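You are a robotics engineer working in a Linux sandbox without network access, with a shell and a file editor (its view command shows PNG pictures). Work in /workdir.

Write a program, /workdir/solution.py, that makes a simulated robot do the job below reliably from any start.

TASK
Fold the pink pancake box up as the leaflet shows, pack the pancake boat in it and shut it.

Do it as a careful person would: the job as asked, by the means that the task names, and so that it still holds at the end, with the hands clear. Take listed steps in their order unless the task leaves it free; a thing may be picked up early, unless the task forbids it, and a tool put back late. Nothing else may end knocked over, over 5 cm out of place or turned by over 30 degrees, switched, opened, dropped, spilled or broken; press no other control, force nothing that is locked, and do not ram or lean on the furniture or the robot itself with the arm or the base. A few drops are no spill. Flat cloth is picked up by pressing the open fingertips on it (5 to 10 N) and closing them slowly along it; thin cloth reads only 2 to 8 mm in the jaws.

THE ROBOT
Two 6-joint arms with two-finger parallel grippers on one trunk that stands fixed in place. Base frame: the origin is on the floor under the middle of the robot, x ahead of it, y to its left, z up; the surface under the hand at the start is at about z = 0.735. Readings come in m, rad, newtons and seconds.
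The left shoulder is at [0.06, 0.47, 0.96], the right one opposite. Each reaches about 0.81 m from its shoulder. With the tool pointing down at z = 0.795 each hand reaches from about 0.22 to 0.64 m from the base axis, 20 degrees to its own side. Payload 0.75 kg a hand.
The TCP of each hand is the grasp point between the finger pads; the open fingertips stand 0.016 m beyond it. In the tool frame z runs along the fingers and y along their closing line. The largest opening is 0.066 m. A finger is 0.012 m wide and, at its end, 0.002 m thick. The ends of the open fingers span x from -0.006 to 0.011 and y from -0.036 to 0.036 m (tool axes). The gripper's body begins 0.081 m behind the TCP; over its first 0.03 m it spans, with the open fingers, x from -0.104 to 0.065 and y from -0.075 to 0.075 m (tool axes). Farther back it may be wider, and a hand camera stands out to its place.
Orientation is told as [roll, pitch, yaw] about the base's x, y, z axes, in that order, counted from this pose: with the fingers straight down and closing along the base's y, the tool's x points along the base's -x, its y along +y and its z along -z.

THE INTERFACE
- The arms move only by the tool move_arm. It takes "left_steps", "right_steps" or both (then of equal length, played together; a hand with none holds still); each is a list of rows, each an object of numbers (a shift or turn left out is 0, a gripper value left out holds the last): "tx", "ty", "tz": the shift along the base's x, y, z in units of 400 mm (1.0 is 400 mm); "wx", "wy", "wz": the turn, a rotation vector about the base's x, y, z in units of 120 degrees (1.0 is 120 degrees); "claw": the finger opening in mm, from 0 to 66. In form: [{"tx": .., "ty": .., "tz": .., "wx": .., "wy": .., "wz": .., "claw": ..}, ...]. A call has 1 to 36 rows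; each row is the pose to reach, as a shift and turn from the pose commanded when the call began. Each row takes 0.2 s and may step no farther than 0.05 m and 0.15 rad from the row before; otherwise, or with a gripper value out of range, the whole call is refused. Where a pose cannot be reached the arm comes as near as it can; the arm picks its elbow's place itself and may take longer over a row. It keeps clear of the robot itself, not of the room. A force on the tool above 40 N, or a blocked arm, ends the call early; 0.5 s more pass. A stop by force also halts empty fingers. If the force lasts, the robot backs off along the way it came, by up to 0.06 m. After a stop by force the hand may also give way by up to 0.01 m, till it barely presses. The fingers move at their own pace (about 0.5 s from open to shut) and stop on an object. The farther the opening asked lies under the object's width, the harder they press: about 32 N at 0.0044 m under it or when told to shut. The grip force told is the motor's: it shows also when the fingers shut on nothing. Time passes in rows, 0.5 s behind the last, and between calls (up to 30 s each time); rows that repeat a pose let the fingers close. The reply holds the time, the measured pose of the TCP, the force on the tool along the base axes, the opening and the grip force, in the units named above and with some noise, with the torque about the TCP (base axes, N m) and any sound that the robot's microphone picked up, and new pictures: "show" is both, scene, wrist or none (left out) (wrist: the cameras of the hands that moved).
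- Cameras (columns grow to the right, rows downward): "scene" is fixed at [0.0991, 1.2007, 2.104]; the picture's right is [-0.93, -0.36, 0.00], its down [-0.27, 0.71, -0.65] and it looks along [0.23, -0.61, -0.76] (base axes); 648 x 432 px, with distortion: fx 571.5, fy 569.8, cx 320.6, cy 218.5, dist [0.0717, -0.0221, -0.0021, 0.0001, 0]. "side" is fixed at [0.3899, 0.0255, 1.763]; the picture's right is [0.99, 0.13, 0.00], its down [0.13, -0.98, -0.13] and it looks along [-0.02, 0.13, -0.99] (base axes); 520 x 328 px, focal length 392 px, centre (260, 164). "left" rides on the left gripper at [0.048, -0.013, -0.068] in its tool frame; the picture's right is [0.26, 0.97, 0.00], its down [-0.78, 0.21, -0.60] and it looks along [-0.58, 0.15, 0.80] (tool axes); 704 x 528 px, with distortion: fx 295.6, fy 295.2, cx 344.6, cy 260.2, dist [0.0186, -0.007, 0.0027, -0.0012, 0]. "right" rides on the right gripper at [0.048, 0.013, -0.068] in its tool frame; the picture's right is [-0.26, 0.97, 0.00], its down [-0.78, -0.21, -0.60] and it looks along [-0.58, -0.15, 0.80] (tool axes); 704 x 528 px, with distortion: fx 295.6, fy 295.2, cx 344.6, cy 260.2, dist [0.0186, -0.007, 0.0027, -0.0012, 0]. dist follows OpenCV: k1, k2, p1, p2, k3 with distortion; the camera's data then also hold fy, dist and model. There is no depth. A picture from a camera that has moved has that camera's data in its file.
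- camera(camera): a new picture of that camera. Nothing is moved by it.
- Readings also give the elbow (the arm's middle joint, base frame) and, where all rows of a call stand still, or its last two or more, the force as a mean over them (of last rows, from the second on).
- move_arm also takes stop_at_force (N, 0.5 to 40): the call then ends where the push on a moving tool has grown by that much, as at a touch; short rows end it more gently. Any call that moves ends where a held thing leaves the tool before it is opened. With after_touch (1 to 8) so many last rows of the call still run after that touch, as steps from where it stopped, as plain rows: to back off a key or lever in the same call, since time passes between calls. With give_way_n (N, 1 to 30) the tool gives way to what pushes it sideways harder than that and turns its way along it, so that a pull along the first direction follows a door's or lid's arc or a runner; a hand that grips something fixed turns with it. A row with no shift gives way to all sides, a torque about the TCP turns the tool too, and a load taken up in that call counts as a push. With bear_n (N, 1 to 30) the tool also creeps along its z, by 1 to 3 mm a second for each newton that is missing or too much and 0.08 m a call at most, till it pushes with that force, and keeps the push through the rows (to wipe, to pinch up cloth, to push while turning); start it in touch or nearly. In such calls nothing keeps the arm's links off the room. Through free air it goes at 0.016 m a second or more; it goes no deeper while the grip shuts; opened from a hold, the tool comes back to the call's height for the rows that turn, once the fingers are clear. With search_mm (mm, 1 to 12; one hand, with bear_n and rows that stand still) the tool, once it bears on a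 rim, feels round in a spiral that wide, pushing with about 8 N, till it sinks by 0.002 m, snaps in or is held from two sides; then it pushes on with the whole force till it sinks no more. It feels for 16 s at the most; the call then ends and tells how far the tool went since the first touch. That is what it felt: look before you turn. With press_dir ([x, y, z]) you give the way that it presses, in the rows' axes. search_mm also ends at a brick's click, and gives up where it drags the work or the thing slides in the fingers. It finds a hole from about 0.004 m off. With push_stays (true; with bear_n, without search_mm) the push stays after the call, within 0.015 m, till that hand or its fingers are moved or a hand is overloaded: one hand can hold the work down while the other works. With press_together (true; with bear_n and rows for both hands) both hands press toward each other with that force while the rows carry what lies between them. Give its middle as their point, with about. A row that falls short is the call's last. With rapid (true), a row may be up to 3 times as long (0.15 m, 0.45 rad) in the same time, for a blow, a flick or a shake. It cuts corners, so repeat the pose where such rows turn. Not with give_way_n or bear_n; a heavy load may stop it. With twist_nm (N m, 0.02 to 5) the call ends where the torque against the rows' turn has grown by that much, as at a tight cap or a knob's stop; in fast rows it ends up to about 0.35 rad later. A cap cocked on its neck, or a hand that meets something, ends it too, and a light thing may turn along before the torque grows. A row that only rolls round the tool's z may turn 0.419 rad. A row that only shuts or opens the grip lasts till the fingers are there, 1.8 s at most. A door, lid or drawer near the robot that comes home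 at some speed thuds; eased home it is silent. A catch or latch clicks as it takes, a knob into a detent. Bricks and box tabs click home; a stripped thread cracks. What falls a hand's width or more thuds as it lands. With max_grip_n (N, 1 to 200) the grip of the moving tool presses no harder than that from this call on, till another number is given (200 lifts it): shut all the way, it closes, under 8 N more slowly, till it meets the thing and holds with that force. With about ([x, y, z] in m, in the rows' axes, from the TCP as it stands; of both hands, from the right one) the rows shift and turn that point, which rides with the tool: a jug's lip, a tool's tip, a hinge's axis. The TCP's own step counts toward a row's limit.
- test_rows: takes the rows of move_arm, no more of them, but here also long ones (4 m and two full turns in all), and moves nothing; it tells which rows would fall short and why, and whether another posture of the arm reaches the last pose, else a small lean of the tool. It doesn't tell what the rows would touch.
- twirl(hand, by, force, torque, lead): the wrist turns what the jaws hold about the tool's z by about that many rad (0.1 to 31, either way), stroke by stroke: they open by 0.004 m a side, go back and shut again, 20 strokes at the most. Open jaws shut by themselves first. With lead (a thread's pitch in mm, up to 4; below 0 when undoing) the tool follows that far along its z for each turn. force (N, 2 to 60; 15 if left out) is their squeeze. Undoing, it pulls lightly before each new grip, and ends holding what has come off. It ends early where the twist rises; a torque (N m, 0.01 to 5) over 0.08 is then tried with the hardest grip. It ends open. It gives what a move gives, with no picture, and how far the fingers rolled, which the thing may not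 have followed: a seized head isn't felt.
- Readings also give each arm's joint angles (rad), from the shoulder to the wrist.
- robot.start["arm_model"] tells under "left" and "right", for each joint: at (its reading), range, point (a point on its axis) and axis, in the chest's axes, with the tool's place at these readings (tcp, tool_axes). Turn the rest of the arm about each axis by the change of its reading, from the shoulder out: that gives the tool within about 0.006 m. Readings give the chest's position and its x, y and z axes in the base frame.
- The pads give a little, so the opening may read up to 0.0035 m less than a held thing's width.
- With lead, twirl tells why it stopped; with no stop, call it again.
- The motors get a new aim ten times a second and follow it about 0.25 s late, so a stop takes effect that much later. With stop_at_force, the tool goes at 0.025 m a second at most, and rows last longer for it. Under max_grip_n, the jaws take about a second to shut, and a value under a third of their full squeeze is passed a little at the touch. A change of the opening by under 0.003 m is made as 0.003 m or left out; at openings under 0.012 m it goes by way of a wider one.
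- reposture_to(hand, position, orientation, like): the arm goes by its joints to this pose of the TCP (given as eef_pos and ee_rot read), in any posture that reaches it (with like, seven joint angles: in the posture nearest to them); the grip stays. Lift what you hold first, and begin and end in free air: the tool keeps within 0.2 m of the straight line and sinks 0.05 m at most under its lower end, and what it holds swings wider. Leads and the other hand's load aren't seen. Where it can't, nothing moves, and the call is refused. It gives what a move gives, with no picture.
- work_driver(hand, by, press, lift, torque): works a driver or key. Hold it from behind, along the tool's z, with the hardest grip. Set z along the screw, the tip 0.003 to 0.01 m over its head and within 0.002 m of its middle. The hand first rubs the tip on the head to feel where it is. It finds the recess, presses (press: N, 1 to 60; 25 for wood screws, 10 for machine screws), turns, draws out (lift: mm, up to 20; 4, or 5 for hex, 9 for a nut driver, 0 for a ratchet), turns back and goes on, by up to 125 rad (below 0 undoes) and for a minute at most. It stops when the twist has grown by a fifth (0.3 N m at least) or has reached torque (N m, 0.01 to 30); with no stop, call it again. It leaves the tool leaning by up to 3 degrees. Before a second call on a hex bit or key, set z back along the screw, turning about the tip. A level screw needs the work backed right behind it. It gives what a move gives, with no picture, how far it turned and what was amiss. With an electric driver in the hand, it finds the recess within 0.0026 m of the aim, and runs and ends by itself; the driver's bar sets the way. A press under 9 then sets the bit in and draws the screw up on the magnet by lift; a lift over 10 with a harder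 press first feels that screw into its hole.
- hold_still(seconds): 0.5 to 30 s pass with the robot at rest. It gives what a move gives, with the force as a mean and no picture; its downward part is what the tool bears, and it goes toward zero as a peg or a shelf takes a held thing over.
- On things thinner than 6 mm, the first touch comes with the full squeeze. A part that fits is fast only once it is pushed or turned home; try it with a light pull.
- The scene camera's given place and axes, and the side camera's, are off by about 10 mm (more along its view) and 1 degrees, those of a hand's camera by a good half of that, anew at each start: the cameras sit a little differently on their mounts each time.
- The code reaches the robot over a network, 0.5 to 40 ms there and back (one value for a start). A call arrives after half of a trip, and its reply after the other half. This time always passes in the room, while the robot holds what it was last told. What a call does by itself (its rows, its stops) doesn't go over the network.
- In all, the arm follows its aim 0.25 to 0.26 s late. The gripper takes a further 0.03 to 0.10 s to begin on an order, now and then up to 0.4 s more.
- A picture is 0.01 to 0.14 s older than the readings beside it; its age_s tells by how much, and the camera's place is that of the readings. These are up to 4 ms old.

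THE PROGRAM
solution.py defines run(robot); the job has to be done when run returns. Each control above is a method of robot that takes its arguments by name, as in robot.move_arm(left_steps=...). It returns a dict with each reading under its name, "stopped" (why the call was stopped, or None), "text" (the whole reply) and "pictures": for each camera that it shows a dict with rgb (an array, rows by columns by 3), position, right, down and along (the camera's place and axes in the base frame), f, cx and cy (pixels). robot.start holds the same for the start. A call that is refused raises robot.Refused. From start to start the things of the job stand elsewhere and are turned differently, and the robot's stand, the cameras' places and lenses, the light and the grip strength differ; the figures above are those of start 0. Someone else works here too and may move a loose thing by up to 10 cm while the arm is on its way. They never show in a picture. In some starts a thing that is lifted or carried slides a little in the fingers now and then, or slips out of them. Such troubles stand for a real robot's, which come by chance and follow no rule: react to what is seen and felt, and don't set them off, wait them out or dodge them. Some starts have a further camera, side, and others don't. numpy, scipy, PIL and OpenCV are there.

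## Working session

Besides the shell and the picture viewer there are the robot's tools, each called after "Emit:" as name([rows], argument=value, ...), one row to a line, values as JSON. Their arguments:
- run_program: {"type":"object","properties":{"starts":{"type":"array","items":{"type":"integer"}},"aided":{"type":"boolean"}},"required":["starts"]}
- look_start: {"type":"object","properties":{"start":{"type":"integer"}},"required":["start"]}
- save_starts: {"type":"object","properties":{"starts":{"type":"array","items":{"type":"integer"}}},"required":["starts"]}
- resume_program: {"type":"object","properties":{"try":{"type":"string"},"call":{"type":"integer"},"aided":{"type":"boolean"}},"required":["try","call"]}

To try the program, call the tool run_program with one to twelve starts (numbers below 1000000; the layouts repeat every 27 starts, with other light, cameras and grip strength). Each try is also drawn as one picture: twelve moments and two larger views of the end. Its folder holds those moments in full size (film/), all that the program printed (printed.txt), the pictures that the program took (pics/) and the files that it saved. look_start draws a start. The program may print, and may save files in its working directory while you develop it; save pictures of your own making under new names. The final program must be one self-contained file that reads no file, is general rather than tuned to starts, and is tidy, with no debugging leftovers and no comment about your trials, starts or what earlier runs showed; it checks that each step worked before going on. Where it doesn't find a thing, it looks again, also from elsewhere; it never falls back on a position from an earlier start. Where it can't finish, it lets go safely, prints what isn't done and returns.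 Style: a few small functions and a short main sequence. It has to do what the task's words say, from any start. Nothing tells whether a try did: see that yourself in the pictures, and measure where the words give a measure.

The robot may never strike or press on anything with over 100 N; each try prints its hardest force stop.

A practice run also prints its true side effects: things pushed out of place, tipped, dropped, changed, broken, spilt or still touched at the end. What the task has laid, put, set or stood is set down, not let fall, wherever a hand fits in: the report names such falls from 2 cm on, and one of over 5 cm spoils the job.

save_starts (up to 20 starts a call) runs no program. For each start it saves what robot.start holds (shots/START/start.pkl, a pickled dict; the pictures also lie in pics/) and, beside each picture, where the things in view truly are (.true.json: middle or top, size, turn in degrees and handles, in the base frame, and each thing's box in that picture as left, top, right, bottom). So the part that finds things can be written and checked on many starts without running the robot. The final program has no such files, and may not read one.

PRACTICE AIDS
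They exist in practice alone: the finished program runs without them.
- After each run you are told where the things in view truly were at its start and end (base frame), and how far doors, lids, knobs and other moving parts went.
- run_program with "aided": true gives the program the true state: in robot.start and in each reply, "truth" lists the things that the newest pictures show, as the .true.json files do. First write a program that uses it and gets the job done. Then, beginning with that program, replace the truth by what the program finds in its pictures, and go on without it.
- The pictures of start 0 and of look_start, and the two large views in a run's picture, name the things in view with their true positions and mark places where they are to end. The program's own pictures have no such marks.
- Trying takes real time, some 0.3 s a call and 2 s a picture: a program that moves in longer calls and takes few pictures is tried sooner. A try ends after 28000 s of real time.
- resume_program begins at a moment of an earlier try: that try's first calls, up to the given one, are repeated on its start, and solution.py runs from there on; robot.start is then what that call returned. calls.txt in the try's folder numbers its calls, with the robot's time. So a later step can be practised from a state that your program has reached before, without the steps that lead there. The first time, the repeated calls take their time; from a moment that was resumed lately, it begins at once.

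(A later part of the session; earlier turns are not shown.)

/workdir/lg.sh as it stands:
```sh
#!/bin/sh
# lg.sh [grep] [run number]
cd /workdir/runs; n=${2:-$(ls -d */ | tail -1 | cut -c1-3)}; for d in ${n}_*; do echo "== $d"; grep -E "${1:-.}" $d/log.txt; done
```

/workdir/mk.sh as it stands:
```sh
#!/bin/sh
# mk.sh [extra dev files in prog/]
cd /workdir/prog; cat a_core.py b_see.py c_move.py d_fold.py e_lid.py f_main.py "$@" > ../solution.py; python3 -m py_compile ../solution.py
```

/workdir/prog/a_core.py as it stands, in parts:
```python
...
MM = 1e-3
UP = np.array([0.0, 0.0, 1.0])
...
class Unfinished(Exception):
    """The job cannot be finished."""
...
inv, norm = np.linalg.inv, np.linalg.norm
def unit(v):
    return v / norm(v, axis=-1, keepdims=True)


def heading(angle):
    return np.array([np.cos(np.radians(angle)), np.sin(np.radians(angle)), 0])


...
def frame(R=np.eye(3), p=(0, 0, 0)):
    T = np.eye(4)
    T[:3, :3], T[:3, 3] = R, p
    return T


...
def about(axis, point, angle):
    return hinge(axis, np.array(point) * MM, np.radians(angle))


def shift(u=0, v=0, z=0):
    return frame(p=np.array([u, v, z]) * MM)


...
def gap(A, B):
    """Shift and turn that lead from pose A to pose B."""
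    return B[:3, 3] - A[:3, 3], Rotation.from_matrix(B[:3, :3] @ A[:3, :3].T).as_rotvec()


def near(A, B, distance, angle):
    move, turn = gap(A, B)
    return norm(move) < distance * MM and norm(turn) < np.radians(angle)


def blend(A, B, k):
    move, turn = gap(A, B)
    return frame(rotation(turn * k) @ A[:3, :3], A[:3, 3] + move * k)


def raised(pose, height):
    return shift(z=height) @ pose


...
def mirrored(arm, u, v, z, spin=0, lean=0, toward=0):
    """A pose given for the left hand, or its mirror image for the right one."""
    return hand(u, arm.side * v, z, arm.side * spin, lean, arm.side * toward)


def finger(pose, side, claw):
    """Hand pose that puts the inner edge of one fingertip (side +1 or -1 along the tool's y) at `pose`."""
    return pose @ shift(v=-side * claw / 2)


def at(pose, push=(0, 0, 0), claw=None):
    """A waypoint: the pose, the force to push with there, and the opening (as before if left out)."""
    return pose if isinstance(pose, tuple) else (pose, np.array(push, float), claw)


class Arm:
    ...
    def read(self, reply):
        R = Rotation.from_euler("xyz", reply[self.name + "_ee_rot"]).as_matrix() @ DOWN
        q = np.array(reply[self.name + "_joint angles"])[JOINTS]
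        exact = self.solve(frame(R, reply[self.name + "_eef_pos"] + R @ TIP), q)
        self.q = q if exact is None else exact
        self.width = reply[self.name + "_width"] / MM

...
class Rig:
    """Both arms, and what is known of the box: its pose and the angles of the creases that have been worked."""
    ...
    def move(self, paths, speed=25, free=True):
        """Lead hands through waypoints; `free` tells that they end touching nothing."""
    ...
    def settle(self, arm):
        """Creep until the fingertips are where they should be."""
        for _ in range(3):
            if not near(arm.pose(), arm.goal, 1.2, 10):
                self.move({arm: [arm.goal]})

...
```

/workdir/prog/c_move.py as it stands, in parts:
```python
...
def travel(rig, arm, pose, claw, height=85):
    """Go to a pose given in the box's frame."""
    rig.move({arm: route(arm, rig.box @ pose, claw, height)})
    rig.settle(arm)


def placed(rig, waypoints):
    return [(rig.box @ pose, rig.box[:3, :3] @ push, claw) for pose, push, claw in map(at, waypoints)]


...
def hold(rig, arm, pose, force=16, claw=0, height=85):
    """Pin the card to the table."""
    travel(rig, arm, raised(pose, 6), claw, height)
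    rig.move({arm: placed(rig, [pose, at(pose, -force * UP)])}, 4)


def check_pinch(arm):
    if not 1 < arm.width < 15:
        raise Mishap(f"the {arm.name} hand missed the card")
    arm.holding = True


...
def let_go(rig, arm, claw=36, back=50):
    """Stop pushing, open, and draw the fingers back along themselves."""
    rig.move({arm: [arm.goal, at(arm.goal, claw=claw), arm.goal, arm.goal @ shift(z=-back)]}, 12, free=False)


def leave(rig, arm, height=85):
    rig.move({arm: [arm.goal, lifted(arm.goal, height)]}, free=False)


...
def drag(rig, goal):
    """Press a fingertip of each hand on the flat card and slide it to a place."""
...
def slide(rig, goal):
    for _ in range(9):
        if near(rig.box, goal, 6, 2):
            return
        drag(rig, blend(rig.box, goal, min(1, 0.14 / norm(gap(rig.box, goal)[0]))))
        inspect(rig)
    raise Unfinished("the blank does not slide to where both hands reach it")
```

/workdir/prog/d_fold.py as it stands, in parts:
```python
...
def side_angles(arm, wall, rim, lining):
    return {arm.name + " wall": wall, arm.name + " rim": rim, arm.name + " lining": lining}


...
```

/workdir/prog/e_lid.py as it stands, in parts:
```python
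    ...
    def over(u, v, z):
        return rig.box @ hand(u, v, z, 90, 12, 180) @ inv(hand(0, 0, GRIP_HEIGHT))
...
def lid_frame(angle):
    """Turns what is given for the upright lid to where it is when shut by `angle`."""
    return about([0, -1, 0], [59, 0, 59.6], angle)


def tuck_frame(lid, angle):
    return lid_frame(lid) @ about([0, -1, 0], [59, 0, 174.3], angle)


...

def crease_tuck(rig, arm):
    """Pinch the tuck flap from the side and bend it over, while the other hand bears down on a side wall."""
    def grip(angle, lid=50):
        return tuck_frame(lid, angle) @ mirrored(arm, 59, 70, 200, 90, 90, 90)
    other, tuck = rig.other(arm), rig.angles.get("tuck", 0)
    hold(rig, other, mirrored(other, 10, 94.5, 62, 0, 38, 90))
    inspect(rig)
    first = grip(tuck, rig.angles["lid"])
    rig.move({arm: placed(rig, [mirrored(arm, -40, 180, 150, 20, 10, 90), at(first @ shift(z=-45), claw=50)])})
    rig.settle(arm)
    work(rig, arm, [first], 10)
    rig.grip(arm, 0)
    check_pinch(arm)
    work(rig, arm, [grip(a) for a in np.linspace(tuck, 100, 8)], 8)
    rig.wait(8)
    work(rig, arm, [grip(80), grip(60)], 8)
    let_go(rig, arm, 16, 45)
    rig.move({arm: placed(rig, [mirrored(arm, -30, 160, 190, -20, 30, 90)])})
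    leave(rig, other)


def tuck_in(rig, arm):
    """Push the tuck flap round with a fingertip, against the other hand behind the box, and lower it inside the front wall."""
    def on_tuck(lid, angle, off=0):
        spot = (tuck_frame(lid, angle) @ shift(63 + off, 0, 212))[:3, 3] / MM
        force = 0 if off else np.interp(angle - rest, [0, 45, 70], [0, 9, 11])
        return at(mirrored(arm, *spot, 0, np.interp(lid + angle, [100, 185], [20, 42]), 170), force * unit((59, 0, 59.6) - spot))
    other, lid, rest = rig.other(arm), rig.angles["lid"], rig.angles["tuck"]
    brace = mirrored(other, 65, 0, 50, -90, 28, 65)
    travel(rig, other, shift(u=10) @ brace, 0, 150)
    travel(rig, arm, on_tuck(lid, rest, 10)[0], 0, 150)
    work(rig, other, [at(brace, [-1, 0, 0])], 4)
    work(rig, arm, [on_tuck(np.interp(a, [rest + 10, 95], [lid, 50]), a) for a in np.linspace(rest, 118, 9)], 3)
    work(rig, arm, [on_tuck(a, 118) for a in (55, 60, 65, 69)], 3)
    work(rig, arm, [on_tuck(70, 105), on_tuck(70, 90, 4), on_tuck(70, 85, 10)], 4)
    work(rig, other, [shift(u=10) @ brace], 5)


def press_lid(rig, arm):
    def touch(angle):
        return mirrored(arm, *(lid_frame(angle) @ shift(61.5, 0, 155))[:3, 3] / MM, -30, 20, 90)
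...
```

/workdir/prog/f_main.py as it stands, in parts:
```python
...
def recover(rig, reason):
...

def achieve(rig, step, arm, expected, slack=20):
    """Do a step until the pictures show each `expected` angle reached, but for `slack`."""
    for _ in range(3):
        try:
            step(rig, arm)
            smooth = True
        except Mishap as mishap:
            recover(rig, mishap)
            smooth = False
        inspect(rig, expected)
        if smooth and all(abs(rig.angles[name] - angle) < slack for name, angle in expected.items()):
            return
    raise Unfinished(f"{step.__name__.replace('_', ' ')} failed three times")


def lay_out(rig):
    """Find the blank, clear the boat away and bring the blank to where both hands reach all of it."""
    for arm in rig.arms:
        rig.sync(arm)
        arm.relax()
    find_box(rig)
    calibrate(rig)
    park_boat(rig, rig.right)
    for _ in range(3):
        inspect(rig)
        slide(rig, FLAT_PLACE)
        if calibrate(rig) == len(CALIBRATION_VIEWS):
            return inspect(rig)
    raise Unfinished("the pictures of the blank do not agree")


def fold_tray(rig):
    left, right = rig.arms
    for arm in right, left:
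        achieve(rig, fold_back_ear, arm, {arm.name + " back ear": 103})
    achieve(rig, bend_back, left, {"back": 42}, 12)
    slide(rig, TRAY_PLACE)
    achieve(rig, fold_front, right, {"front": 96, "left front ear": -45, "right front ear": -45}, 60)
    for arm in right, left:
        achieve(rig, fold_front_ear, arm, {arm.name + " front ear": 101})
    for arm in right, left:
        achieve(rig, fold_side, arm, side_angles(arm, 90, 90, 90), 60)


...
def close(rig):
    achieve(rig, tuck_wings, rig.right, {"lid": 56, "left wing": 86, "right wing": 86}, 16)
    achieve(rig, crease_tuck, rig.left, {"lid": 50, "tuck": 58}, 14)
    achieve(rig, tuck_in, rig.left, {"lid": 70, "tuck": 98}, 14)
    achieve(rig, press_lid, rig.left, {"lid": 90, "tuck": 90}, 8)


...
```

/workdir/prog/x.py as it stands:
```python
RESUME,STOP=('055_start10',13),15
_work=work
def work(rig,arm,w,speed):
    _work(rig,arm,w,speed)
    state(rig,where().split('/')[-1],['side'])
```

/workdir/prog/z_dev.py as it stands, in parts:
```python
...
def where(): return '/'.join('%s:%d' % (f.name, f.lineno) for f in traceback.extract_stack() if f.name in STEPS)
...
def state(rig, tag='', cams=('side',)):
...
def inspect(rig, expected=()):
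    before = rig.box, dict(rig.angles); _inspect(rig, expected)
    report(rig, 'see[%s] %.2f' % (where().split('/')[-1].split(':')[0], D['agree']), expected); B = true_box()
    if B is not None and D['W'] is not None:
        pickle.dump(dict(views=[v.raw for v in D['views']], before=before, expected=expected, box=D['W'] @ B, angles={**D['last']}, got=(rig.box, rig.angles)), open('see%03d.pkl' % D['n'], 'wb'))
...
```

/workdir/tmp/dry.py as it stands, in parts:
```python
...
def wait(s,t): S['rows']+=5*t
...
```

```bash
cd /workdir; cp prog/e_lid.py keep/e_lid_push.py; python3 - <<'EOF'
s=open('prog/e_lid.py').read()
a=s.index("def crease_tuck")
s=s[:a]+'''def crease_tuck(rig, arm):
    """Pinch the tuck flap from the side and bend it over."""
    def grip(angle, lid=50):
        return tuck_frame(lid, angle) @ mirrored(arm, 59, 70, 200, 90, 90, 90)
    tuck = rig.angles.get("tuck", 0)
    first = grip(tuck, rig.angles["lid"])
    rig.move({arm: placed(rig, [mirrored(arm, -40, 180, 150, 20, 10, 90), at(first @ shift(z=-45), claw=50)])})
    rig.settle(arm)
    work(rig, arm, [first], 10)
    rig.grip(arm, 0)
    check_pinch(arm)
    work(rig, arm, [grip(a) for a in np.linspace(tuck, 100, 8)], 8)
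    rig.wait(8)
    work(rig, arm, [grip(80), grip(60)], 8)
    let_go(rig, arm, 16, 45)
    rig.move({arm: placed(rig, [mirrored(arm, -30, 160, 190, -20, 30, 90)])})


def astride(arm, lid, tuck, on_tuck=36, force=0):
    """Waypoint with one fingertip on the outside of the tuck flap and one on the lid, pushing toward the lid's crease."""
    tips = [(tuck_frame(lid, tuck) @ shift(60.5, 0, 174.3 + on_tuck))[:3, 3], (lid_frame(lid) @ shift(60.5, 0, 146))[:3, 3]]
    y, middle = unit(tips[1] - tips[0]), (tips[0] + tips[1]) / 2
    x = np.cross(y, heading(90 * arm.side))
    z = -np.sign(x[2]) * x * np.cos(np.radians(25)) - heading(90 * arm.side) * np.sin(np.radians(25))
    y = y * -np.sign(np.cross(y, z)[2])
    return at(frame(np.transpose([np.cross(y, z), y, z]), middle), force * unit((59, 0, 59.6) - tips[0] / MM), norm(tips[1] - tips[0]) / MM)


def lower_lid(rig, arm):
    """Fold the tuck flap under the lid between the fingers, let it down behind the front wall and press the lid home."""
    def press(lid, force):
        spot = (lid_frame(lid) @ shift(61, 0, 146))[:3, 3]
        pose = frame(p=spot) @ about([0, 1, 0], [0, 0, 0], -8) @ mirrored(arm, 0, 0, 0, -90, 20, 90)
        return at(finger(pose, np.sign(pose[0, 1]), 60), -force * UP, 60)
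    lid, tuck = rig.angles["lid"], rig.angles["tuck"]
    travel(rig, arm, raised(astride(arm, lid, tuck)[0], 20), 66, 170)
    work(rig, arm, [astride(arm, 50, a, 36, np.interp(a, [tuck, 110], [0, 4])) for a in np.linspace(tuck, 110, 5)], 3)
    work(rig, arm, [astride(arm, 50, a, 36, 4) for a in (120, 130, 140, 150)], 3)
    rig.wait(6)
    work(rig, arm, [astride(arm, a, 140, 34, 3) for a in (55, 60, 66, 72)], 5)
    work(rig, arm, [astride(arm, 73, 120, 30, 2), astride(arm, 74, 104, 22, 1), astride(arm, 75, 85, 18)], 5)
    work(rig, arm, [press(76, 3), press(90, 5), press(90, 12)], 4)
    rig.wait(10)
    leave(rig, arm, 120)


def shut(rig, arm):
    other = rig.other(arm)
    hold(rig, other, mirrored(other, 10, 94.5, 62, 0, 38, 90))
    inspect(rig)
    if rig.angles.get("tuck", 0) < 45 or rig.angles["lid"] > 58:
        crease_tuck(rig, arm)
        inspect(rig, {"lid": 52, "tuck": 52})
    lower_lid(rig, arm)
    leave(rig, other, 120)
'''
open('prog/e_lid.py','w').write(s)
s=open('prog/f_main.py').read()
a=s.index("    achieve(rig, crease_tuck"); b=s.index("\n\ndef run")
s=s[:a]+'''    achieve(rig, shut, rig.left, {"lid": 90, "tuck": 90}, 8)
'''+s[b:]
open('prog/f_main.py','w').write(s)
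EOF
python3 tmp/dry.py 10 | tr ';' '\n' | tail -6; sed -i "1s/.*/RESUME,STOP=('055_start10',13),13/" prog/x.py;  ./mk.sh z_dev.py x.py
```

```text
 fold_side/roll_side l box -5 knuckle@[-29 199  66]
 fold_side/roll_side l q5 13 
 fill/set_lid_back l box -17 knuckle@[ 60  35 226]
 shut/lower_lid l box -16 knuckle@[-81  23 119]
 shut/lower_lid l stand 2 
 lower_lid/leave l box -14 knuckle@[-81  23 119]
```

Emit:
resume_program(try="055_start10", call=390, aided=true)

```text
start 10: the program ran to its end; ended at 934 s after 41 calls; force stops 0; side effects: none; picture: runs/057_start10/film.png
truly, at the start (base frame, m): pink pancake box middle [0.305, 0.002, 0.736], turned -92.0 degrees; pancake boat middle [0.484, -0.24, 0.753], turned 55.0 degrees; pink pancake box inside top [0.309, 0.001, 0.738], turned -92.0 degrees; pink pancake box left outer wall middle [0.309, 0.129, 0.736], turned to -0.0 degrees (shut 90.0, open 0.0); pink pancake box left back ear middle [0.395, 0.12, 0.736], turned to 0.0 degrees (shut 90.0, open 0.0); pink pancake box left wall top middle [0.31, 0.161, 0.736], turned to 0.0 degrees (shut 90.0, open 0.0); pink pancake box left inner wall middle [0.311, 0.193, 0.736], turned to 0.0 degrees (shut 90.0, open 0.0); pink pancake box right inner wall middle [0.3, -0.19, 0.736], turned to 0.0 degrees (shut 90.0, open 0.0); pink pancake box back wall middle [0.393, -0.001, 0.736], turned to -0.0 degrees (shut 90.0, open 0.0); pink pancake box left front ear middle [0.222, 0.125, 0.736], turned to -0.0 degrees (shut 90.0, open 0.0); pink pancake box right wall top middle [0.301, -0.158, 0.736], turned to 0.0 degrees (shut 90.0, open 0.0); pink pancake box left lid wing middle [0.484, 0.105, 0.736], turned to 0.0 degrees (shut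 90.0, open 0.0); pink pancake box right outer wall middle [0.302, -0.126, 0.736], turned to -0.0 degrees (shut 90.0, open 0.0); pink pancake box front wall middle [0.218, 0.004, 0.736], turned to 0.0 degrees (shut 90.0, open 0.0); pink pancake box right back ear middle [0.389, -0.122, 0.736], turned to 0.0 degrees (shut 90.0, open 0.0); pink pancake box lid middle [0.48, -0.003, 0.736], turned to -0.0 degrees (shut 90.0, open 0.0)
truly, at the end (base frame, m): pink pancake box middle [0.367, 0.0, 0.736], turned -92.0 degrees; pink pancake box left wall top middle [0.371, 0.095, 0.794], turned to 90.6 degrees (shut 90.0, open 0.0); pink pancake box right wall top middle [0.363, -0.095, 0.795], turned to 82.5 degrees (shut 90.0, open 0.0); pink pancake box left lid wing middle [0.37, 0.087, 0.771], turned to 88.9 degrees (shut 90.0, open 0.0); pink pancake box left outer wall middle [0.371, 0.098, 0.766], turned to 89.5 degrees (shut 90.0, open 0.0); pink pancake box right lid wing middle [0.363, -0.088, 0.771], turned to 88.0 degrees (shut 90.0, open 0.0); pink pancake box left inner wall middle [0.371, 0.091, 0.766], turned to 88.7 degrees (shut 90.0, open 0.0); pink pancake box right outer wall middle [0.363, -0.099, 0.766], turned to 89.6 degrees (shut 90.0, open 0.0); pink pancake box right inner wall middle [0.363, -0.092, 0.767], turned to 97.6 degrees (shut 90.0, open 0.0); pink pancake box lid middle [0.367, 0.0, 0.792], turned to 91.0 degrees (shut 90.0, open 0.0); pink pancake box tuck flap middle [0.311, 0.002, 0.764], turned to 89.4 degrees (shut 90.0, open 0.0); pink pancake box front wall middle [0.308, 0.002, 0.765], turned to 89.2 degrees (shut 90.0, open 0.0); pink pancake box back wall middle [0.425, -0.003, 0.766], turned to 91.3 degrees (shut 90.0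, open 0.0); beater whisk middle [0.585, -0.461, 0.819], turned -90.0 degrees; leaflet middle [0.725, 0.011, 0.868], turned -96.0 degrees; wooden crank knob middle [0.46, -0.54, 0.753], turned -90.0 degrees
truly, parts that move: pink pancake box left outer wall turns from 90 (shut) to 0 (open) degrees: -0 at the start, -0 to 89.5 on the way, 89.5 at the end; pink pancake box left back ear turns from 90 (shut) to 0 (open) degrees: 0 at the start, 0 to 0 on the way, 0 at the end; pink pancake box left wall top turns from 90 (shut) to 0 (open) degrees: 0 at the start, 0 to 90.7 on the way, 90.6 at the end; pink pancake box left inner wall turns from 90 (shut) to 0 (open) degrees: 0 at the start, 0 to 88.7 on the way, 88.7 at the end; pink pancake box right inner wall turns from 90 (shut) to 0 (open) degrees: 0 at the start, 0 to 97.7 on the way, 97.6 at the end; pink pancake box back wall turns from 90 (shut) to 0 (open) degrees: -0 at the start, -0 to 91.3 on the way, 91.3 at the end; pink pancake box left front ear turns from 90 (shut) to 0 (open) degrees: -0 at the start, -0 to -0 on the way, -0 at the end; pink pancake box right wall top turns from 90 (shut) to 0 (open) degrees: 0 at the start, 0 to 82.5 on the way, 82.5 at the end
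```

```bash
cd /workdir; ./lg.sh
```

```text
== 057_start10
#390 0s STEP 13 shut
#396 841s see[shut] 0.97 box 358,-4,0.0 err 0.3,-1.2,0.2
#400 852s crease_tuck:1128 moved -0,1,-0.2 t0 RR=82 RG=88 RW=90 RI=98 LG=88 LR=91 lid=60 LW=90 b=91 f=90 |l [-64 72 128] e[0 2 1] F[-3 3 4] w51.0 |r [9 -93 62] e[0 0 0] F[-3 -3 22] w0.0
#403 859s crease_tuck:1131 moved 2,2,-0.7 t1 tuck=89 lid=54 |l [-48 71 107] e[-6 1 -4] F[-5 2 3] w2.0 |r [10 -93 62] e[0 0 0] F[-3 -2 21] w0.0
#406 870s crease_tuck:1133 moved 3,1,-0.7 t0 tuck=56 |l [-52 71 121] e[1 1 -4] F[3 0 -5] w1.8 |r [10 -93 62] e[1 -1 0] F[-2 -2 21] w0.0
#410 880s see[shut] 0.98 box 361,-4,-0.9 err 0.2,-1.0,-0.2 lid=52(52) tuck=52(52)
#416 893s lower_lid:1156 moved 1,1,-0.4 t0 tuck=110 b=88 |l [-23 1 112] e[1 1 4] F[-1 -6 1] w40.8 |r [9 -93 62] e[2 0 0] F[3 0 21] w0.0
#418 897s lower_lid:1157 moved 3,2,-1.6 t0 tuck=150 |l [-11 1 108] e[1 1 1] F[-2 -2 5] w20.0 |r [9 -93 62] e[2 0 0] F[5 1 20] w0.0
#421 906s lower_lid:1159 moved 3,2,-1.6 t0 tuck=144 lid=71 |l [-23 2 79] e[5 2 2] F[-1 0 5] w24.0 |r [9 -93 62] e[1 0 0] F[-2 -2 20] w0.0
#423 909s lower_lid:1160 moved 3,2,-1.6 t0 tuck=104 b=91 |l [-35 1 81] e[6 1 3] F[-4 7 3] w36.2 |r [9 -93 62] e[2 0 0] F[0 0 19] w0.0
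#425 912s lower_lid:1161 moved 3,2,-1.6 t0 tuck=90 lid=91 |l [-53 5 55] e[4 5 -3] F[0 0 19] w60.2 |r [9 -93 62] e[2 0 0] F[0 0 21] w0.0
#431 934s see[achieve] 0.94 box 364,-1,-2.6 err -0.3,0.1,-0.1 lid=92(91) tuck=90(89)
#431 934s DONE
```

```bash
cd /workdir; python3 - <<'EOF'
s=open('prog/f_main.py').read()
a=s.index("def achieve"); b=s.index("def lay_out")
s=s[:a]+'''def achieve(rig, step, arm, expected, slack=20):
    """Do a step until the pictures show the first of the `expected` angles reached, but for `slack`."""
    for _ in range(3):
        try:
            step(rig, arm)
            smooth = True
        except Mishap as mishap:
            recover(rig, mishap)
            smooth = False
        inspect(rig, expected)
        if smooth and all(abs(rig.angles[name] - expected[name]) < slack for name in list(expected)[:1]):
            return
    raise Unfinished(f"{step.__name__.replace('_', ' ')} failed three times")


'''+s[b:]
s=s.replace('"right front ear": -45}, 60)','"right front ear": -45})').replace("side_angles(arm, 90, 90, 90), 60)","side_angles(arm, 90, 90, 90))")
open('prog/f_main.py','w').write(s)
s=open('prog/c_move.py').read()
s=s.replace('''        if near(rig.box, goal, 6, 2):
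            return
        drag(rig, blend(rig.box, goal, min(1, 0.14 / norm(gap(rig.box, goal)[0]))))
''','''        if near(rig.box, goal, 6, 2.5):
            return
        move, turn = map(norm, gap(rig.box, goal))
        drag(rig, blend(rig.box, goal, min(1 + 3 * MM / (move + 0.125 * turn), 0.14 / move)))
''')
open('prog/c_move.py','w').write(s)
EOF
cat > prog/x.py <<'EOF'
_work=work
def work(rig,arm,w,speed):
    _work(rig,arm,w,speed)
    if where().split('/')[-1].split(':')[0] in ('bend_back','overfold'): state(rig,where().split('/')[-1],['side'])
EOF
./mk.sh z_dev.py x.py; cat > sm.sh <<'EOF'
#!/bin/sh
# sm.sh [run number]: compact summary
cd /workdir/runs; n=${1:-$(ls -d */ | tail -1 | cut -c1-3)}; for d in ${n}_*; do python3 /workdir/tmp/sm.py $d; done
EOF
chmod +x sm.sh; cat > tmp/sm.py <<'EOF'
import sys,re
out=[]
for l in open(sys.argv[1]+'/log.txt'):
    m=re.match(r'#(\d+) (\d+)s (.*)',l)
    if not m: continue
    n,t,s=m.groups()
    if s.startswith('STEP'): out.append('|%s#%s'%(s.split()[1],n))
    elif s.startswith('see['):
        who=s[4:s.index(']')]; e=re.search(r'err (\S+)',s); ag=float(s.split()[1])
        bad=e and max(abs(float(x))/k for x,k in zip(e[1].split(','),(3,3,1.5)))>1
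        if who=='slide': out.append('s')
        if who=='achieve': out.append(' '.join(re.findall(r'\w+=\S+',s)[:3]))
        if bad or ag<.85 or 'TILT' in s: out.append('[%s ag%.2f err %s%s]'%(n,ag,e and e[1],' TILT'*('TILT' in s)))
    elif s.startswith(('RECOVER','FAILED','STOPPED','CRASH','REACH','DONE')):
        if 'held thing left' in s and 'roll_side' in s and s.startswith('STOPPED'): out.append('(sprang)')
        else: out.append('<<#%s %ss %s>>'%(n,t,re.sub(r'achieve:\d+/','',s)[:170]))
    elif s.startswith('cal'): out.append('cal%d'%min(map(int,re.findall(r'\d+',s[:s.index('box')]))))
    elif s.startswith('boat None'): out.append('boat?')
    elif s.startswith('boat width'): out.append('w'+s.split()[-1])
print(sys.argv[1],' '.join(out))
EOF
```

```text
(no output)
```

Emit:
run_program(starts=[21,0,5,13], aided=true)

```text
start 21: the program ran to its end; ended at 1009 s after 428 calls; force stops 0; side effects: none; picture: runs/058_start21/film.png
truly, at the start (base frame, m): pink pancake box middle [0.408, 0.269, 0.736], turned -60.0 degrees; pancake boat middle [0.574, -0.039, 0.753], turned -173.0 degrees; pink pancake box inside top [0.412, 0.271, 0.738], turned -60.0 degrees; beater jar middle [0.585, -0.495, 0.791], turned -90.0 degrees; pink pancake box left outer wall middle [0.344, 0.379, 0.736], turned to -0.0 degrees (shut 90.0, open 0.0); pink pancake box left wall top middle [0.328, 0.407, 0.736], turned to 0.0 degrees (shut 90.0, open 0.0); pink pancake box left inner wall middle [0.312, 0.435, 0.736], turned to 0.0 degrees (shut 90.0, open 0.0); pink pancake box left back ear middle [0.423, 0.417, 0.736], turned to 0.0 degrees (shut 90.0, open 0.0); pink pancake box left front ear middle [0.273, 0.33, 0.736], turned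 to -0.0 degrees (shut 90.0, open 0.0); wooden crank knob middle [0.56, -0.39, 0.753], turned -90.0 degrees; pink pancake box back wall middle [0.484, 0.313, 0.736], turned to -0.0 degrees (shut 90.0, open 0.0); pink pancake box front wall middle [0.332, 0.225, 0.736], turned to 0.0 degrees (shut 90.0, open 0.0); pink pancake box left lid wing middle [0.506, 0.45, 0.736], turned to 0.0 degrees (shut 90.0, open 0.0); pink pancake box lid middle [0.559, 0.356, 0.736], turned to -0.0 degrees (shut 90.0, open 0.0); beater whisk middle [0.685, -0.379, 0.819], turned -90.0 degrees; pink pancake box right outer wall middle [0.472, 0.158, 0.736], turned to -0.0 degrees (shut 90.0, open 0.0)
truly, at the end (base frame, m): pink pancake box middle [0.34, 0.096, 0.736], turned -140.0 degrees; pancake boat middle [0.346, 0.081, 0.756], turned -137.0 degrees; pink pancake box inside top [0.342, 0.093, 0.738], turned -140.0 degrees; pink pancake box tuck flap middle [0.341, 0.095, 0.923], turned to 0.5 degrees (shut 90.0, open 0.0); pink pancake box left lid wing middle [0.433, 0.146, 0.843], turned to 41.1 degrees (shut 90.0, open 0.0); pink pancake box right lid wing middle [0.279, 0.023, 0.84], turned to 71.3 degrees (shut 90.0, open 0.0); pink pancake box left wall top middle [0.412, 0.158, 0.794], turned to 90.9 degrees (shut 90.0, open 0.0); pink pancake box lid middle [0.363, 0.069, 0.847], turned to 23.5 degrees (shut 90.0, open 0.0); pink pancake box left front ear middle [0.391, 0.183, 0.764], turned to 89.5 degrees (shut 90.0, open 0.0); pink pancake box front wall middle [0.301, 0.142, 0.765], turned to 89.5 degrees (shut 90.0, open 0.0); pink pancake box left inner wall middle [0.409, 0.155, 0.766], turned to 88.4 degrees (shut 90.0, open 0.0); pink pancake box left outer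 wall middle [0.415, 0.16, 0.766], turned to 89.5 degrees (shut 90.0, open 0.0); pink pancake box right wall top middle [0.267, 0.035, 0.795], turned to 84.6 degrees (shut 90.0, open 0.0); pink pancake box right back ear middle [0.288, 0.01, 0.764], turned to 89.5 degrees (shut 90.0, open 0.0); pink pancake box right outer wall middle [0.265, 0.033, 0.766], turned to 89.5 degrees (shut 90.0, open 0.0); pink pancake box right inner wall middle [0.27, 0.037, 0.767], turned to 94.7 degrees (shut 90.0, open 0.0)
truly, parts that move: pink pancake box left outer wall turns from 90 (shut) to 0 (open) degrees: -0 at the start, -0 to 90.7 on the way, 89.5 at the end; pink pancake box left wall top turns from 90 (shut) to 0 (open) degrees: 0 at the start, 0 to 98.9 on the way, 90.9 at the end; pink pancake box left inner wall turns from 90 (shut) to 0 (open) degrees: 0 at the start, 0 to 107.5 on the way, 88.4 at the end; pink pancake box left back ear turns from 90 (shut) to 0 (open) degrees: 0 at the start, 0 to 172 on the way, 89.5 at the end; pink pancake box left front ear turns from 90 (shut) to 0 (open) degrees: -0 at the start, -70 to 169.8 on the way, 89.5 at the end; pink pancake box back wall turns from 90 (shut) to 0 (open) degrees: -0 at the start, -0 to 91.3 on the way, 90.1 at the end; pink pancake box front wall turns from 90 (shut) to 0 (open) degrees: 0 at the start, 0 to 158.4 on the way, 89.5 at the end; pink pancake box left lid wing turns from 90 (shut) to 0 (open) degrees: 0 at the start, -0.4 to 90.6 on the way, 41.1 at the end
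Letting go: the left hand missed the card
Letting go: the left hand missed the card
Letting go: tuck wings failed three times

start 0: the program ran to its end; ended at 606 s after 284 calls; force stops 0; side effects: none; picture: runs/058_start0/film.png
truly, at the start (base frame, m): pink pancake box middle [0.329, 0.236, 0.736], turned -98.0 degrees; pancake boat middle [0.503, -0.078, 0.753], turned -80.0 degrees; pink pancake box inside top [0.333, 0.235, 0.738], turned -98.0 degrees; pink pancake box left wall top middle [0.352, 0.394, 0.736], turned to 0.0 degrees (shut 90.0, open 0.0); pink pancake box left inner wall middle [0.356, 0.426, 0.736], turned to 0.0 degrees (shut 90.0, open 0.0); pink pancake box left outer wall middle [0.347, 0.362, 0.736], turned to -0.0 degrees (shut 90.0, open 0.0); pink pancake box left front ear middle [0.26, 0.368, 0.736], turned to -0.0 degrees (shut 90.0, open 0.0); pink pancake box left back ear middle [0.432, 0.344, 0.736], turned to 0.0 degrees (shut 90.0, open 0.0); pink pancake box right inner wall middle [0.302, 0.046, 0.736], turned to 0.0 degrees (shut 90.0, open 0.0); pink pancake box front wall middle [0.242, 0.248, 0.736], turned to 0.0 degrees (shut 90.0, open 0.0); pink pancake box left lid wing middle [0.518, 0.319, 0.736], turned to 0.0 degrees (shut 90.0, open 0.0); pink pancake box back wall middle [0.417, 0.224, 0.736], turned to -0.0 degrees (shut 90.0, open 0.0); pink pancake box right wall top middle [0.307, 0.078, 0.736], turned to 0.0 degrees (shut 90.0, open 0.0); pink pancake box right outer wall middle [0.311, 0.11, 0.736], turned to -0.0 degrees (shut 90.0, open 0.0); pink pancake box right front ear middle [0.227, 0.128, 0.736], turned to -0.0 degrees (shut 90.0, open 0.0); pink pancake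 box right back ear middle [0.398, 0.104, 0.736], turned to 0.0 degrees (shut 90.0, open 0.0)
truly, at the end (base frame, m): pink pancake box middle [0.369, -0.005, 0.736], turned -91.0 degrees; pancake boat middle [0.473, -0.261, 0.753], turned -90.0 degrees; pink pancake box inside top [0.373, -0.005, 0.738], turned -91.0 degrees; pink pancake box right front ear middle [0.33, -0.095, 0.768], turned to 100.3 degrees (shut 90.0, open 0.0); pink pancake box left front ear middle [0.332, 0.085, 0.768], turned to 100.4 degrees (shut 90.0, open 0.0); pink pancake box right wall top middle [0.367, -0.165, 0.737], turned to 0.1 degrees (shut 90.0, open 0.0); pink pancake box right inner wall middle [0.366, -0.197, 0.737], turned to -0.0 degrees (shut 90.0, open 0.0); pink pancake box right back ear middle [0.438, -0.095, 0.772], turned to 102.5 degrees (shut 90.0, open 0.0); pink pancake box right outer wall middle [0.367, -0.133, 0.737], turned to 0.1 degrees (shut 90.0, open 0.0); pink pancake box left wall top middle [0.371, 0.155, 0.737], turned to 0.1 degrees (shut 90.0, open 0.0); pink pancake box left inner wall middle [0.371, 0.186, 0.737], turned to -0.0 degrees (shut 90.0, open 0.0); pink pancake box left back ear middle [0.44, 0.089, 0.773], turned to 89.3 degrees (shut 90.0, open 0.0); pink pancake box left outer wall middle [0.37, 0.122, 0.737], turned to 0.1 degrees (shut 90.0, open 0.0); pink pancake box right lid wing middle [0.529, -0.116, 0.792], turned to -1.4 degrees (shut 90.0, open 0.0); pink pancake box front wall middle [0.306, -0.004, 0.765], turned to 81.8 degrees (shut 90.0, open 0.0); pink pancake box left lid wing middle [0.531, 0.101, 0.793], turned to 0.0 degrees (shut 90.0, open 0.0)
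truly, parts that move: pink pancake box left wall top turns from 90 (shut) to 0 (open) degrees: 0 at the start, 0 to 0.1 on the way, 0.1 at the end; pink pancake box left inner wall turns from 90 (shut) to 0 (open) degrees: 0 at the start, 0 to 0 on the way, -0 at the end; pink pancake box left outer wall turns from 90 (shut) to 0 (open) degrees: -0 at the start, -0 to 0.9 on the way, 0.1 at the end; pink pancake box left front ear turns from 90 (shut) to 0 (open) degrees: -0 at the start, -72.4 to 169.1 on the way, 100.4 at the end; pink pancake box left back ear turns from 90 (shut) to 0 (open) degrees: 0 at the start, 0 to 172 on the way, 89.3 at the end; pink pancake box right inner wall turns from 90 (shut) to 0 (open) degrees: 0 at the start, 0 to 0 on the way, -0 at the end; pink pancake box front wall turns from 90 (shut) to 0 (open) degrees: 0 at the start, 0 to 159.1 on the way, 81.8 at the end; pink pancake box left lid wing turns from 90 (shut) to 0 (open) degrees: 0 at the start, 0 to 0 on the way, 0 at the end
Letting go: the left hand finds no way to [0.439 0.085 0.051]
Letting go: the left hand finds no way to [0.439 0.085 0.051]
Letting go: the left hand finds no way to [0.439 0.085 0.051]
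Letting go: fold side failed three times

start 5: the program ran to its end; ended at 1127 s after 494 calls; force stops 0; side effects: none; picture: runs/058_start5/film.png
truly, at the start (base frame, m): pink pancake box middle [0.333, 0.238, 0.736], turned -60.0 degrees; pancake boat middle [0.505, -0.105, 0.753], turned -77.0 degrees; pink pancake box inside top [0.337, 0.24, 0.738], turned -60.0 degrees; pink pancake box left back ear middle [0.349, 0.386, 0.736], turned to 0.0 degrees (shut 90.0, open 0.0); pink pancake box back wall middle [0.41, 0.281, 0.736], turned to -0.0 degrees (shut 90.0, open 0.0); pink pancake box left lid wing middle [0.432, 0.419, 0.736], turned to 0.0 degrees (shut 90.0, open 0.0); pink pancake box lid middle [0.485, 0.324, 0.736], turned to -0.0 degrees (shut 90.0, open 0.0); pink pancake box left outer wall middle [0.27, 0.348, 0.736], turned to -0.0 degrees (shut 90.0, open 0.0); pink pancake box right front ear middle [0.317, 0.09, 0.736], turned to -0.0 degrees (shut 90.0, open 0.0); pink pancake box left wall top middle [0.254, 0.377, 0.736], turned to 0.0 degrees (shut 90.0, open 0.0); pink pancake box left inner wall middle [0.238, 0.404, 0.736], turned to 0.0 degrees (shut 90.0, open 0.0); pink pancake box tuck flap middle [0.557, 0.365, 0.736], turned to -0.0 degrees (shut 90.0, open 0.0); pink pancake box right inner wall middle [0.428, 0.071, 0.736], turned to 0.0 degrees (shut 90.0, open 0.0); pink pancake box right wall top middle [0.412, 0.099, 0.736], turned to 0.0 degrees (shut 90.0, open 0.0); pink pancake box right back ear middle [0.468, 0.175, 0.736], turned to 0.0 degrees (shut 90.0, open 0.0); pink pancake box right lid wing middle [0.539, 0.23, 0.736], turned to 0.0 degrees (shut 90.0, open 0.0)
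truly, at the end (base frame, m): pink pancake box middle [0.399, 0.09, 0.736], turned -145.0 degrees; pancake boat middle [0.402, 0.077, 0.756], turned -144.0 degrees; pink pancake box inside top [0.401, 0.087, 0.738], turned -145.0 degrees; pink pancake box tuck flap middle [0.392, 0.1, 0.916], turned to -0.3 degrees (shut 90.0, open 0.0); pink pancake box right lid wing middle [0.33, 0.03, 0.835], turned to 81.5 degrees (shut 90.0, open 0.0); pink pancake box left lid wing middle [0.479, 0.133, 0.835], turned to 81.7 degrees (shut 90.0, open 0.0); pink pancake box front wall middle [0.365, 0.139, 0.765], turned to 89.5 degrees (shut 90.0, open 0.0); pink pancake box right wall top middle [0.32, 0.036, 0.795], turned to 82.2 degrees (shut 90.0, open 0.0); pink pancake box lid middle [0.415, 0.066, 0.844], turned to 29.3 degrees (shut 90.0, open 0.0); pink pancake box right back ear middle [0.339, 0.009, 0.764], turned to 89.5 degrees (shut 90.0, open 0.0); pink pancake box left wall top middle [0.477, 0.144, 0.795], turned to 82.1 degrees (shut 90.0, open 0.0); pink pancake box left front ear middle [0.458, 0.172, 0.764], turned to 89.5 degrees (shut 90.0, open 0.0); pink pancake box right outer wall middle [0.318, 0.034, 0.766], turned to 89.5 degrees (shut 90.0, open 0.0); pink pancake box right inner wall middle [0.324, 0.038, 0.767], turned to 97.1 degrees (shut 90.0, open 0.0); pink pancake box left inner wall middle [0.474, 0.142, 0.767], turned to 97.1 degrees (shut 90.0, open 0.0); pink pancake box left outer wall middle [0.48, 0.146, 0.766], turned to 89.5 degrees (shut 90.0, open 0.0)
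truly, parts that move: pink pancake box left back ear turns from 90 (shut) to 0 (open) degrees: 0 at the start, 0 to 172 on the way, 89.5 at the end; pink pancake box back wall turns from 90 (shut) to 0 (open) degrees: -0 at the start, -0 to 91.3 on the way, 90.8 at the end; pink pancake box left lid wing turns from 90 (shut) to 0 (open) degrees: 0 at the start, -0.2 to 90.5 on the way, 81.7 at the end; pink pancake box lid turns from 90 (shut) to 0 (open) degrees: -0 at the start, -37.9 to 55.6 on the way, 29.3 at the end; pink pancake box left outer wall turns from 90 (shut) to 0 (open) degrees: -0 at the start, -0.1 to 90.6 on the way, 89.5 at the end; pink pancake box right front ear turns from 90 (shut) to 0 (open) degrees: -0 at the start, -76.7 to 171.4 on the way, 89.5 at the end; pink pancake box left wall top turns from 90 (shut) to 0 (open) degrees: 0 at the start, 0 to 99 on the way, 82.1 at the end; pink pancake box left inner wall turns from 90 (shut) to 0 (open) degrees: 0 at the start, 0 to 109.5 on the way, 97.1 at the end
Letting go: the left flap or the back wall is not raised
Letting go: the left tabs did not click
Letting go: the left hand missed the card
Letting go: the right hand finds no way to [0.315 0.05  0.148]
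Letting go: tuck wings failed three times

start 13: the program ran to its end; ended at 1064 s after 448 calls; force stops 0; side effects: none; picture: runs/058_start13/film.png
truly, at the start (base frame, m): pink pancake box middle [0.339, 0.23, 0.736], turned -124.0 degrees; pancake boat middle [0.494, -0.076, 0.753], turned -178.0 degrees; pink pancake box inside top [0.342, 0.228, 0.738], turned -124.0 degrees; pink pancake box left inner wall middle [0.446, 0.389, 0.736], turned to 0.0 degrees (shut 90.0, open 0.0); pink pancake box left wall top middle [0.428, 0.363, 0.736], turned to 0.0 degrees (shut 90.0, open 0.0); pink pancake box left outer wall middle [0.41, 0.336, 0.736], turned to -0.0 degrees (shut 90.0, open 0.0); pink pancake box right inner wall middle [0.231, 0.072, 0.736], turned to 0.0 degrees (shut 90.0, open 0.0); pink pancake box right back ear middle [0.343, 0.082, 0.736], turned to 0.0 degrees (shut 90.0, open 0.0); pink pancake box left front ear middle [0.335, 0.379, 0.736], turned to -0.0 degrees (shut 90.0, open 0.0); pink pancake box right wall top middle [0.249, 0.098, 0.736], turned to 0.0 degrees (shut 90.0, open 0.0); pink pancake box left back ear middle [0.478, 0.282, 0.736], turned to 0.0 degrees (shut 90.0, open 0.0); pink pancake box right outer wall middle [0.267, 0.125, 0.736], turned to -0.0 degrees (shut 90.0, open 0.0); pink pancake box right lid wing middle [0.424, 0.042, 0.736], turned to 0.0 degrees (shut 90.0, open 0.0); pink pancake box front wall middle [0.266, 0.28, 0.736], turned to 0.0 degrees (shut 90.0, open 0.0); pink pancake box right front ear middle [0.199, 0.179, 0.736], turned to -0.0 degrees (shut 90.0, open 0.0); pink pancake box left lid wing middle [0.545, 0.222, 0.736], turned to 0.0 degrees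 (shut 90.0, open 0.0)
truly, at the end (base frame, m): pink pancake box middle [0.368, 0.101, 0.736], turned -149.0 degrees; pancake boat middle [0.371, 0.086, 0.756], turned -146.0 degrees; pink pancake box inside top [0.37, 0.097, 0.738], turned -149.0 degrees; pink pancake box tuck flap middle [0.373, 0.093, 0.925], turned to 0.8 degrees (shut 90.0, open 0.0); pink pancake box left lid wing middle [0.46, 0.133, 0.842], turned to 67.5 degrees (shut 90.0, open 0.0); pink pancake box right lid wing middle [0.297, 0.035, 0.842], turned to 68.4 degrees (shut 90.0, open 0.0); pink pancake box lid middle [0.388, 0.068, 0.848], turned to 20.7 degrees (shut 90.0, open 0.0); pink pancake box front wall middle [0.338, 0.151, 0.765], turned to 89.5 degrees (shut 90.0, open 0.0); pink pancake box left wall top middle [0.45, 0.15, 0.795], turned to 81.9 degrees (shut 90.0, open 0.0); pink pancake box left front ear middle [0.433, 0.178, 0.764], turned to 89.5 degrees (shut 90.0, open 0.0); pink pancake box left inner wall middle [0.447, 0.148, 0.767], turned to 97.3 degrees (shut 90.0, open 0.0); pink pancake box left outer wall middle [0.453, 0.152, 0.766], turned to 89.5 degrees (shut 90.0, open 0.0); pink pancake box right back ear middle [0.304, 0.023, 0.764], turned to 89.5 degrees (shut 90.0, open 0.0); pink pancake box right wall top middle [0.287, 0.051, 0.795], turned to 81.0 degrees (shut 90.0, open 0.0); pink pancake box right outer wall middle [0.284, 0.05, 0.766], turned to 89.6 degrees (shut 90.0, open 0.0); pink pancake box right inner wall middle [0.29, 0.053, 0.767], turned to 98.2 degrees (shut 90.0, open 0.0)
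truly, parts that move: pink pancake box left inner wall turns from 90 (shut) to 0 (open) degrees: 0 at the start, 0 to 109.9 on the way, 97.3 at the end; pink pancake box left wall top turns from 90 (shut) to 0 (open) degrees: 0 at the start, -0.3 to 99.1 on the way, 81.9 at the end; pink pancake box left outer wall turns from 90 (shut) to 0 (open) degrees: -0 at the start, -0 to 90.7 on the way, 89.5 at the end; pink pancake box right inner wall turns from 90 (shut) to 0 (open) degrees: 0 at the start, 0 to 110.7 on the way, 98.2 at the end; pink pancake box right back ear turns from 90 (shut) to 0 (open) degrees: 0 at the start, 0 to 172 on the way, 89.5 at the end; pink pancake box left front ear turns from 90 (shut) to 0 (open) degrees: -0 at the start, -76.3 to 169.2 on the way, 89.5 at the end; pink pancake box right wall top turns from 90 (shut) to 0 (open) degrees: 0 at the start, -1.4 to 92.8 on the way, 81 at the end; pink pancake box left back ear turns from 90 (shut) to 0 (open) degrees: 0 at the start, 0 to 172 on the way, 89.5 at the end
Letting go: the right tabs did not click
Letting go: the left hand missed the card
Letting go: the left hand missed the card
Letting go: tuck wings failed three times
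```

```bash
cd /workdir; ./sm.sh
```

```text
058_start0 cal34 w49.9 w49.9 s s s cal71 |1#98 RbE=101(103) |2#125 LbE=101(103) |3#152 b=34(35) LbE=93(89) |4#174 s s |5#184 f=94(94) LfE=-43(-40) RfE=-42(-40) |6#211 RfE=96(100) |7#230 [238 ag0.98 err 3.2,0.8,1.2] LfE=100(100) |8#251 <<#251 555s RECOVER the left hand finds no way to [0.439 0.085 0.051]>> RW=2(0) RR=-2(0) RI=-1(-0) <<#260 567s RECOVER the left hand finds no way to [0.439 0.085 0.051]>> RW=2(0) RR=-7(0) RI=3(-0) <<#269 580s RECOVER the left hand finds no way to [0.439 0.085 0.051]>> RW=3(0) RR=-9(0) RI=5(-0) <<#278 594s FAILED fold side failed three times>> <<#278 594s RECOVER fold side failed three times>>
058_start13 cal56 w48.8 w48.8 s s s cal45 |1#93 RbE=101(103) |2#115 LbE=102(103) |3#141 b=33(34) LbE=93(89) |4#160 s |5#165 f=94(95) LfE=-45(-43) RfE=-45(-43) |6#192 RfE=99(100) |7#214 [221 ag0.97 err 7.1,0.5,2.9] LfE=100(100) |8#234 <<#270 634s RECOVER the right tabs did not click>> RfE=91(90) RbE=87(90) RW=49(49) [288 ag0.99 err -0.9,0.5,-0.1 TILT] (sprang) RW=89(90) RR=90(82) RI=90(97) |9#314 LfE=87(90) LW=93(90) LR=93(80) |10#350 lid=-14(-19) LR=93(80) LI=90(99) |11#365 w48.6 w46.8 LR=93(80) LI=90(99) RR=90(81) |12#387 lid=22(24) LG=89(76) LR=93(80) <<#417 996s RECOVER the left hand missed the card>> lid=19(20) LG=86(66) LR=93(81) <<#433 1033s RECOVER the left hand missed the card>> lid=19(21) LG=86(68) LR=93(82) <<#442 1051s FAILED tuck wings failed three times>> <<#442 1051s RECOVER tuck wings failed three times>>
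058_start21 cal31 boat? boat? w47.1 w46.5 s s s s cal87 |1#107 RbE=100(103) |2#128 LbE=102(103) |3#152 b=34(35) LbE=93(89) |4#171 s |5#176 f=92(94) LfE=-40(-39) RfE=-41(-39) |6#203 RfE=101(101) |7#224 LfE=99(100) |8#244 [253 ag0.97 err 2.5,-0.4,-0.4 TILT] [263 ag0.96 err 2.0,-3.2,-1.5] (sprang) RfE=89(90) RbE=90(90) RW=90(90) |9#288 LfE=90(90) LW=92(90) LR=90(92) |10#329 lid=-18(-19) RR=90(81) RI=90(99) |11#344 w47.3 w47.3 RR=90(81) RI=90(99) |12#370 lid=23(23) LG=86(48) RG=72(74) <<#398 945s RECOVER the left hand missed the card>> lid=20(22) LG=84(41) RG=69(70) <<#413 979s RECOVER the left hand missed the card>> lid=22(24) LG=39(41) RG=69(71) <<#422 996s FAILED tuck wings failed three times>> <<#422 996s RECOVER tuck wings failed three times>>
058_start5 cal34 w47.2 w47.2 s s s cal92 |1#98 RbE=102(103) |2#124 LbE=102(103) |3#149 b=35(36) LbE=94(89) |4#168 s |5#173 f=94(95) LfE=-46(-43) RfE=-44(-43) |6#202 RfE=101(101) |7#222 [230 ag0.95 err 12.6,2.7,4.2] LfE=101(97) |8#243 RfE=90(90) RbE=90(90) RW=90(90) |9#285 <<#304 703s RECOVER the left flap or the back wall is not raised>> LW=-13(0) LR=-27(6) LI=84(4) <<#354 818s RECOVER the left tabs did not click>> LfE=102(90) LW=93(90) LR=90(70) (sprang) LW=93(90) LR=90(82) LI=90(97) |10#393 lid=-18(-20) |11#413 w48.6 w47.5  |12#439 f=70(90) lid=21(27) LG=84(81) [459 ag0.91 err 5.0,-2.0,2.1] <<#466 1073s RECOVER the left hand missed the card>> f=78(90) lid=22(29) LG=7(82) [475 ag0.91 err 0.5,3.3,0.2] <<#479 1100s RECOVER the right hand finds no way to [0.315 0.05 0.148]>> lid=26(29) LG=86(82) LR=90(82) <<#488 1115s FAILED tuck wings failed three times>> <<#488 1115s RECOVER tuck wings failed three times>>
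```

```bash
cd /workdir; for s in 21 13 5; do grep -A3 "STEP 12" runs/058_start$s/log.txt; grep -B1 "STEP 12" runs/058_start$s/log.txt | head -1; done; sed -n 371,390p runs/058_start21/calls.txt | tr '\n' ';'
cat > prog/x.py <<'EOF'
RESUME,STOP=('058_start21',12),12
_move=Rig.move
def move(rig,*a,**k):
    _move(rig,*a,**k)
    if 'tuck_wings' in where() and sys._getframe(1).f_code.co_name not in ('settle',): state(rig,where().split('/')[-1],['scene'])
Rig.move=move
_insp=inspect
def inspect(rig,e=()):
    _insp(rig,e); raise SystemExit
EOF
./mk.sh z_dev.py x.py
```

```text
#370 866s STEP 12 tuck_wings
#392 926s see[achieve] 0.92 box 346,63,-24.2 err -1.3,-1.1,-0.7 lid=23(23) LG=86(48) RG=72(74)
#398 945s RECOVER the left hand missed the card
#407 961s see[achieve] 0.93 box 339,64,-27.6 err 0.0,-0.4,-0.8 lid=20(22) LG=84(41) RG=69(70)
#370 866s see[achieve] 0.88 box 375,3,-0.7 err -0.4,-0.7,-0.1 RR=90(81) RI=90(99)
#387 915s STEP 12 tuck_wings
#409 974s see[achieve] 0.92 box 352,66,-27.7 err -1.0,-0.5,-0.4 lid=22(24) LG=89(76) LR=93(80) LI=90(99) RG=76(75) RR=90(81)
#417 996s RECOVER the left hand missed the card
#426 1013s see[achieve] 0.94 box 355,66,-34.7 err -0.6,-0.1,-0.7 lid=19(20) LG=86(66) LR=93(81) RG=70(68) RR=90(81) RI=90(98)
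#387 915s see[achieve] 0.88 box 373,-2,-2.0 err -1.2,0.6,-0.3 LR=93(80) LI=90(99) RR=90(81)
#439 995s STEP 12 tuck_wings
#459 1053s see[achieve] 0.91 box 366,68,-34.5 err 5.0,-2.0,2.1 f=70(90) lid=21(27) LG=84(81) LR=90(82) RG=74(81)
#466 1073s RECOVER the left hand missed the card
#475 1090s see[achieve] 0.91 box 397,93,-54.7 err 0.5,3.3,0.2 f=78(90) lid=22(29) LG=7(82) LR=90(82) RG=82(82)
#439 995s see[achieve] 0.88 box 369,-1,-0.2 err 0.2,0.5,0.0
371 871.2 s move_arm;372 871.9 s move_arm;373 875.3 s move_arm;374 876.1 s move_arm;375 876.8 s move_arm;376 877.5 s move_arm;377 880.8 s move_arm;378 887.0 s move_arm;379 892.0 s move_arm;380 896.9 s move_arm;381 901.1 s move_arm;382 901.8 s move_arm;383 902.5 s move_arm;384 903.2 s move_arm;385 904.8 s move_arm;386 909.7 s move_arm;387 912.1 s move_arm;388 918.6 s hold_still;389 921.1 s move_arm;390 926.5 s move_arm;
```

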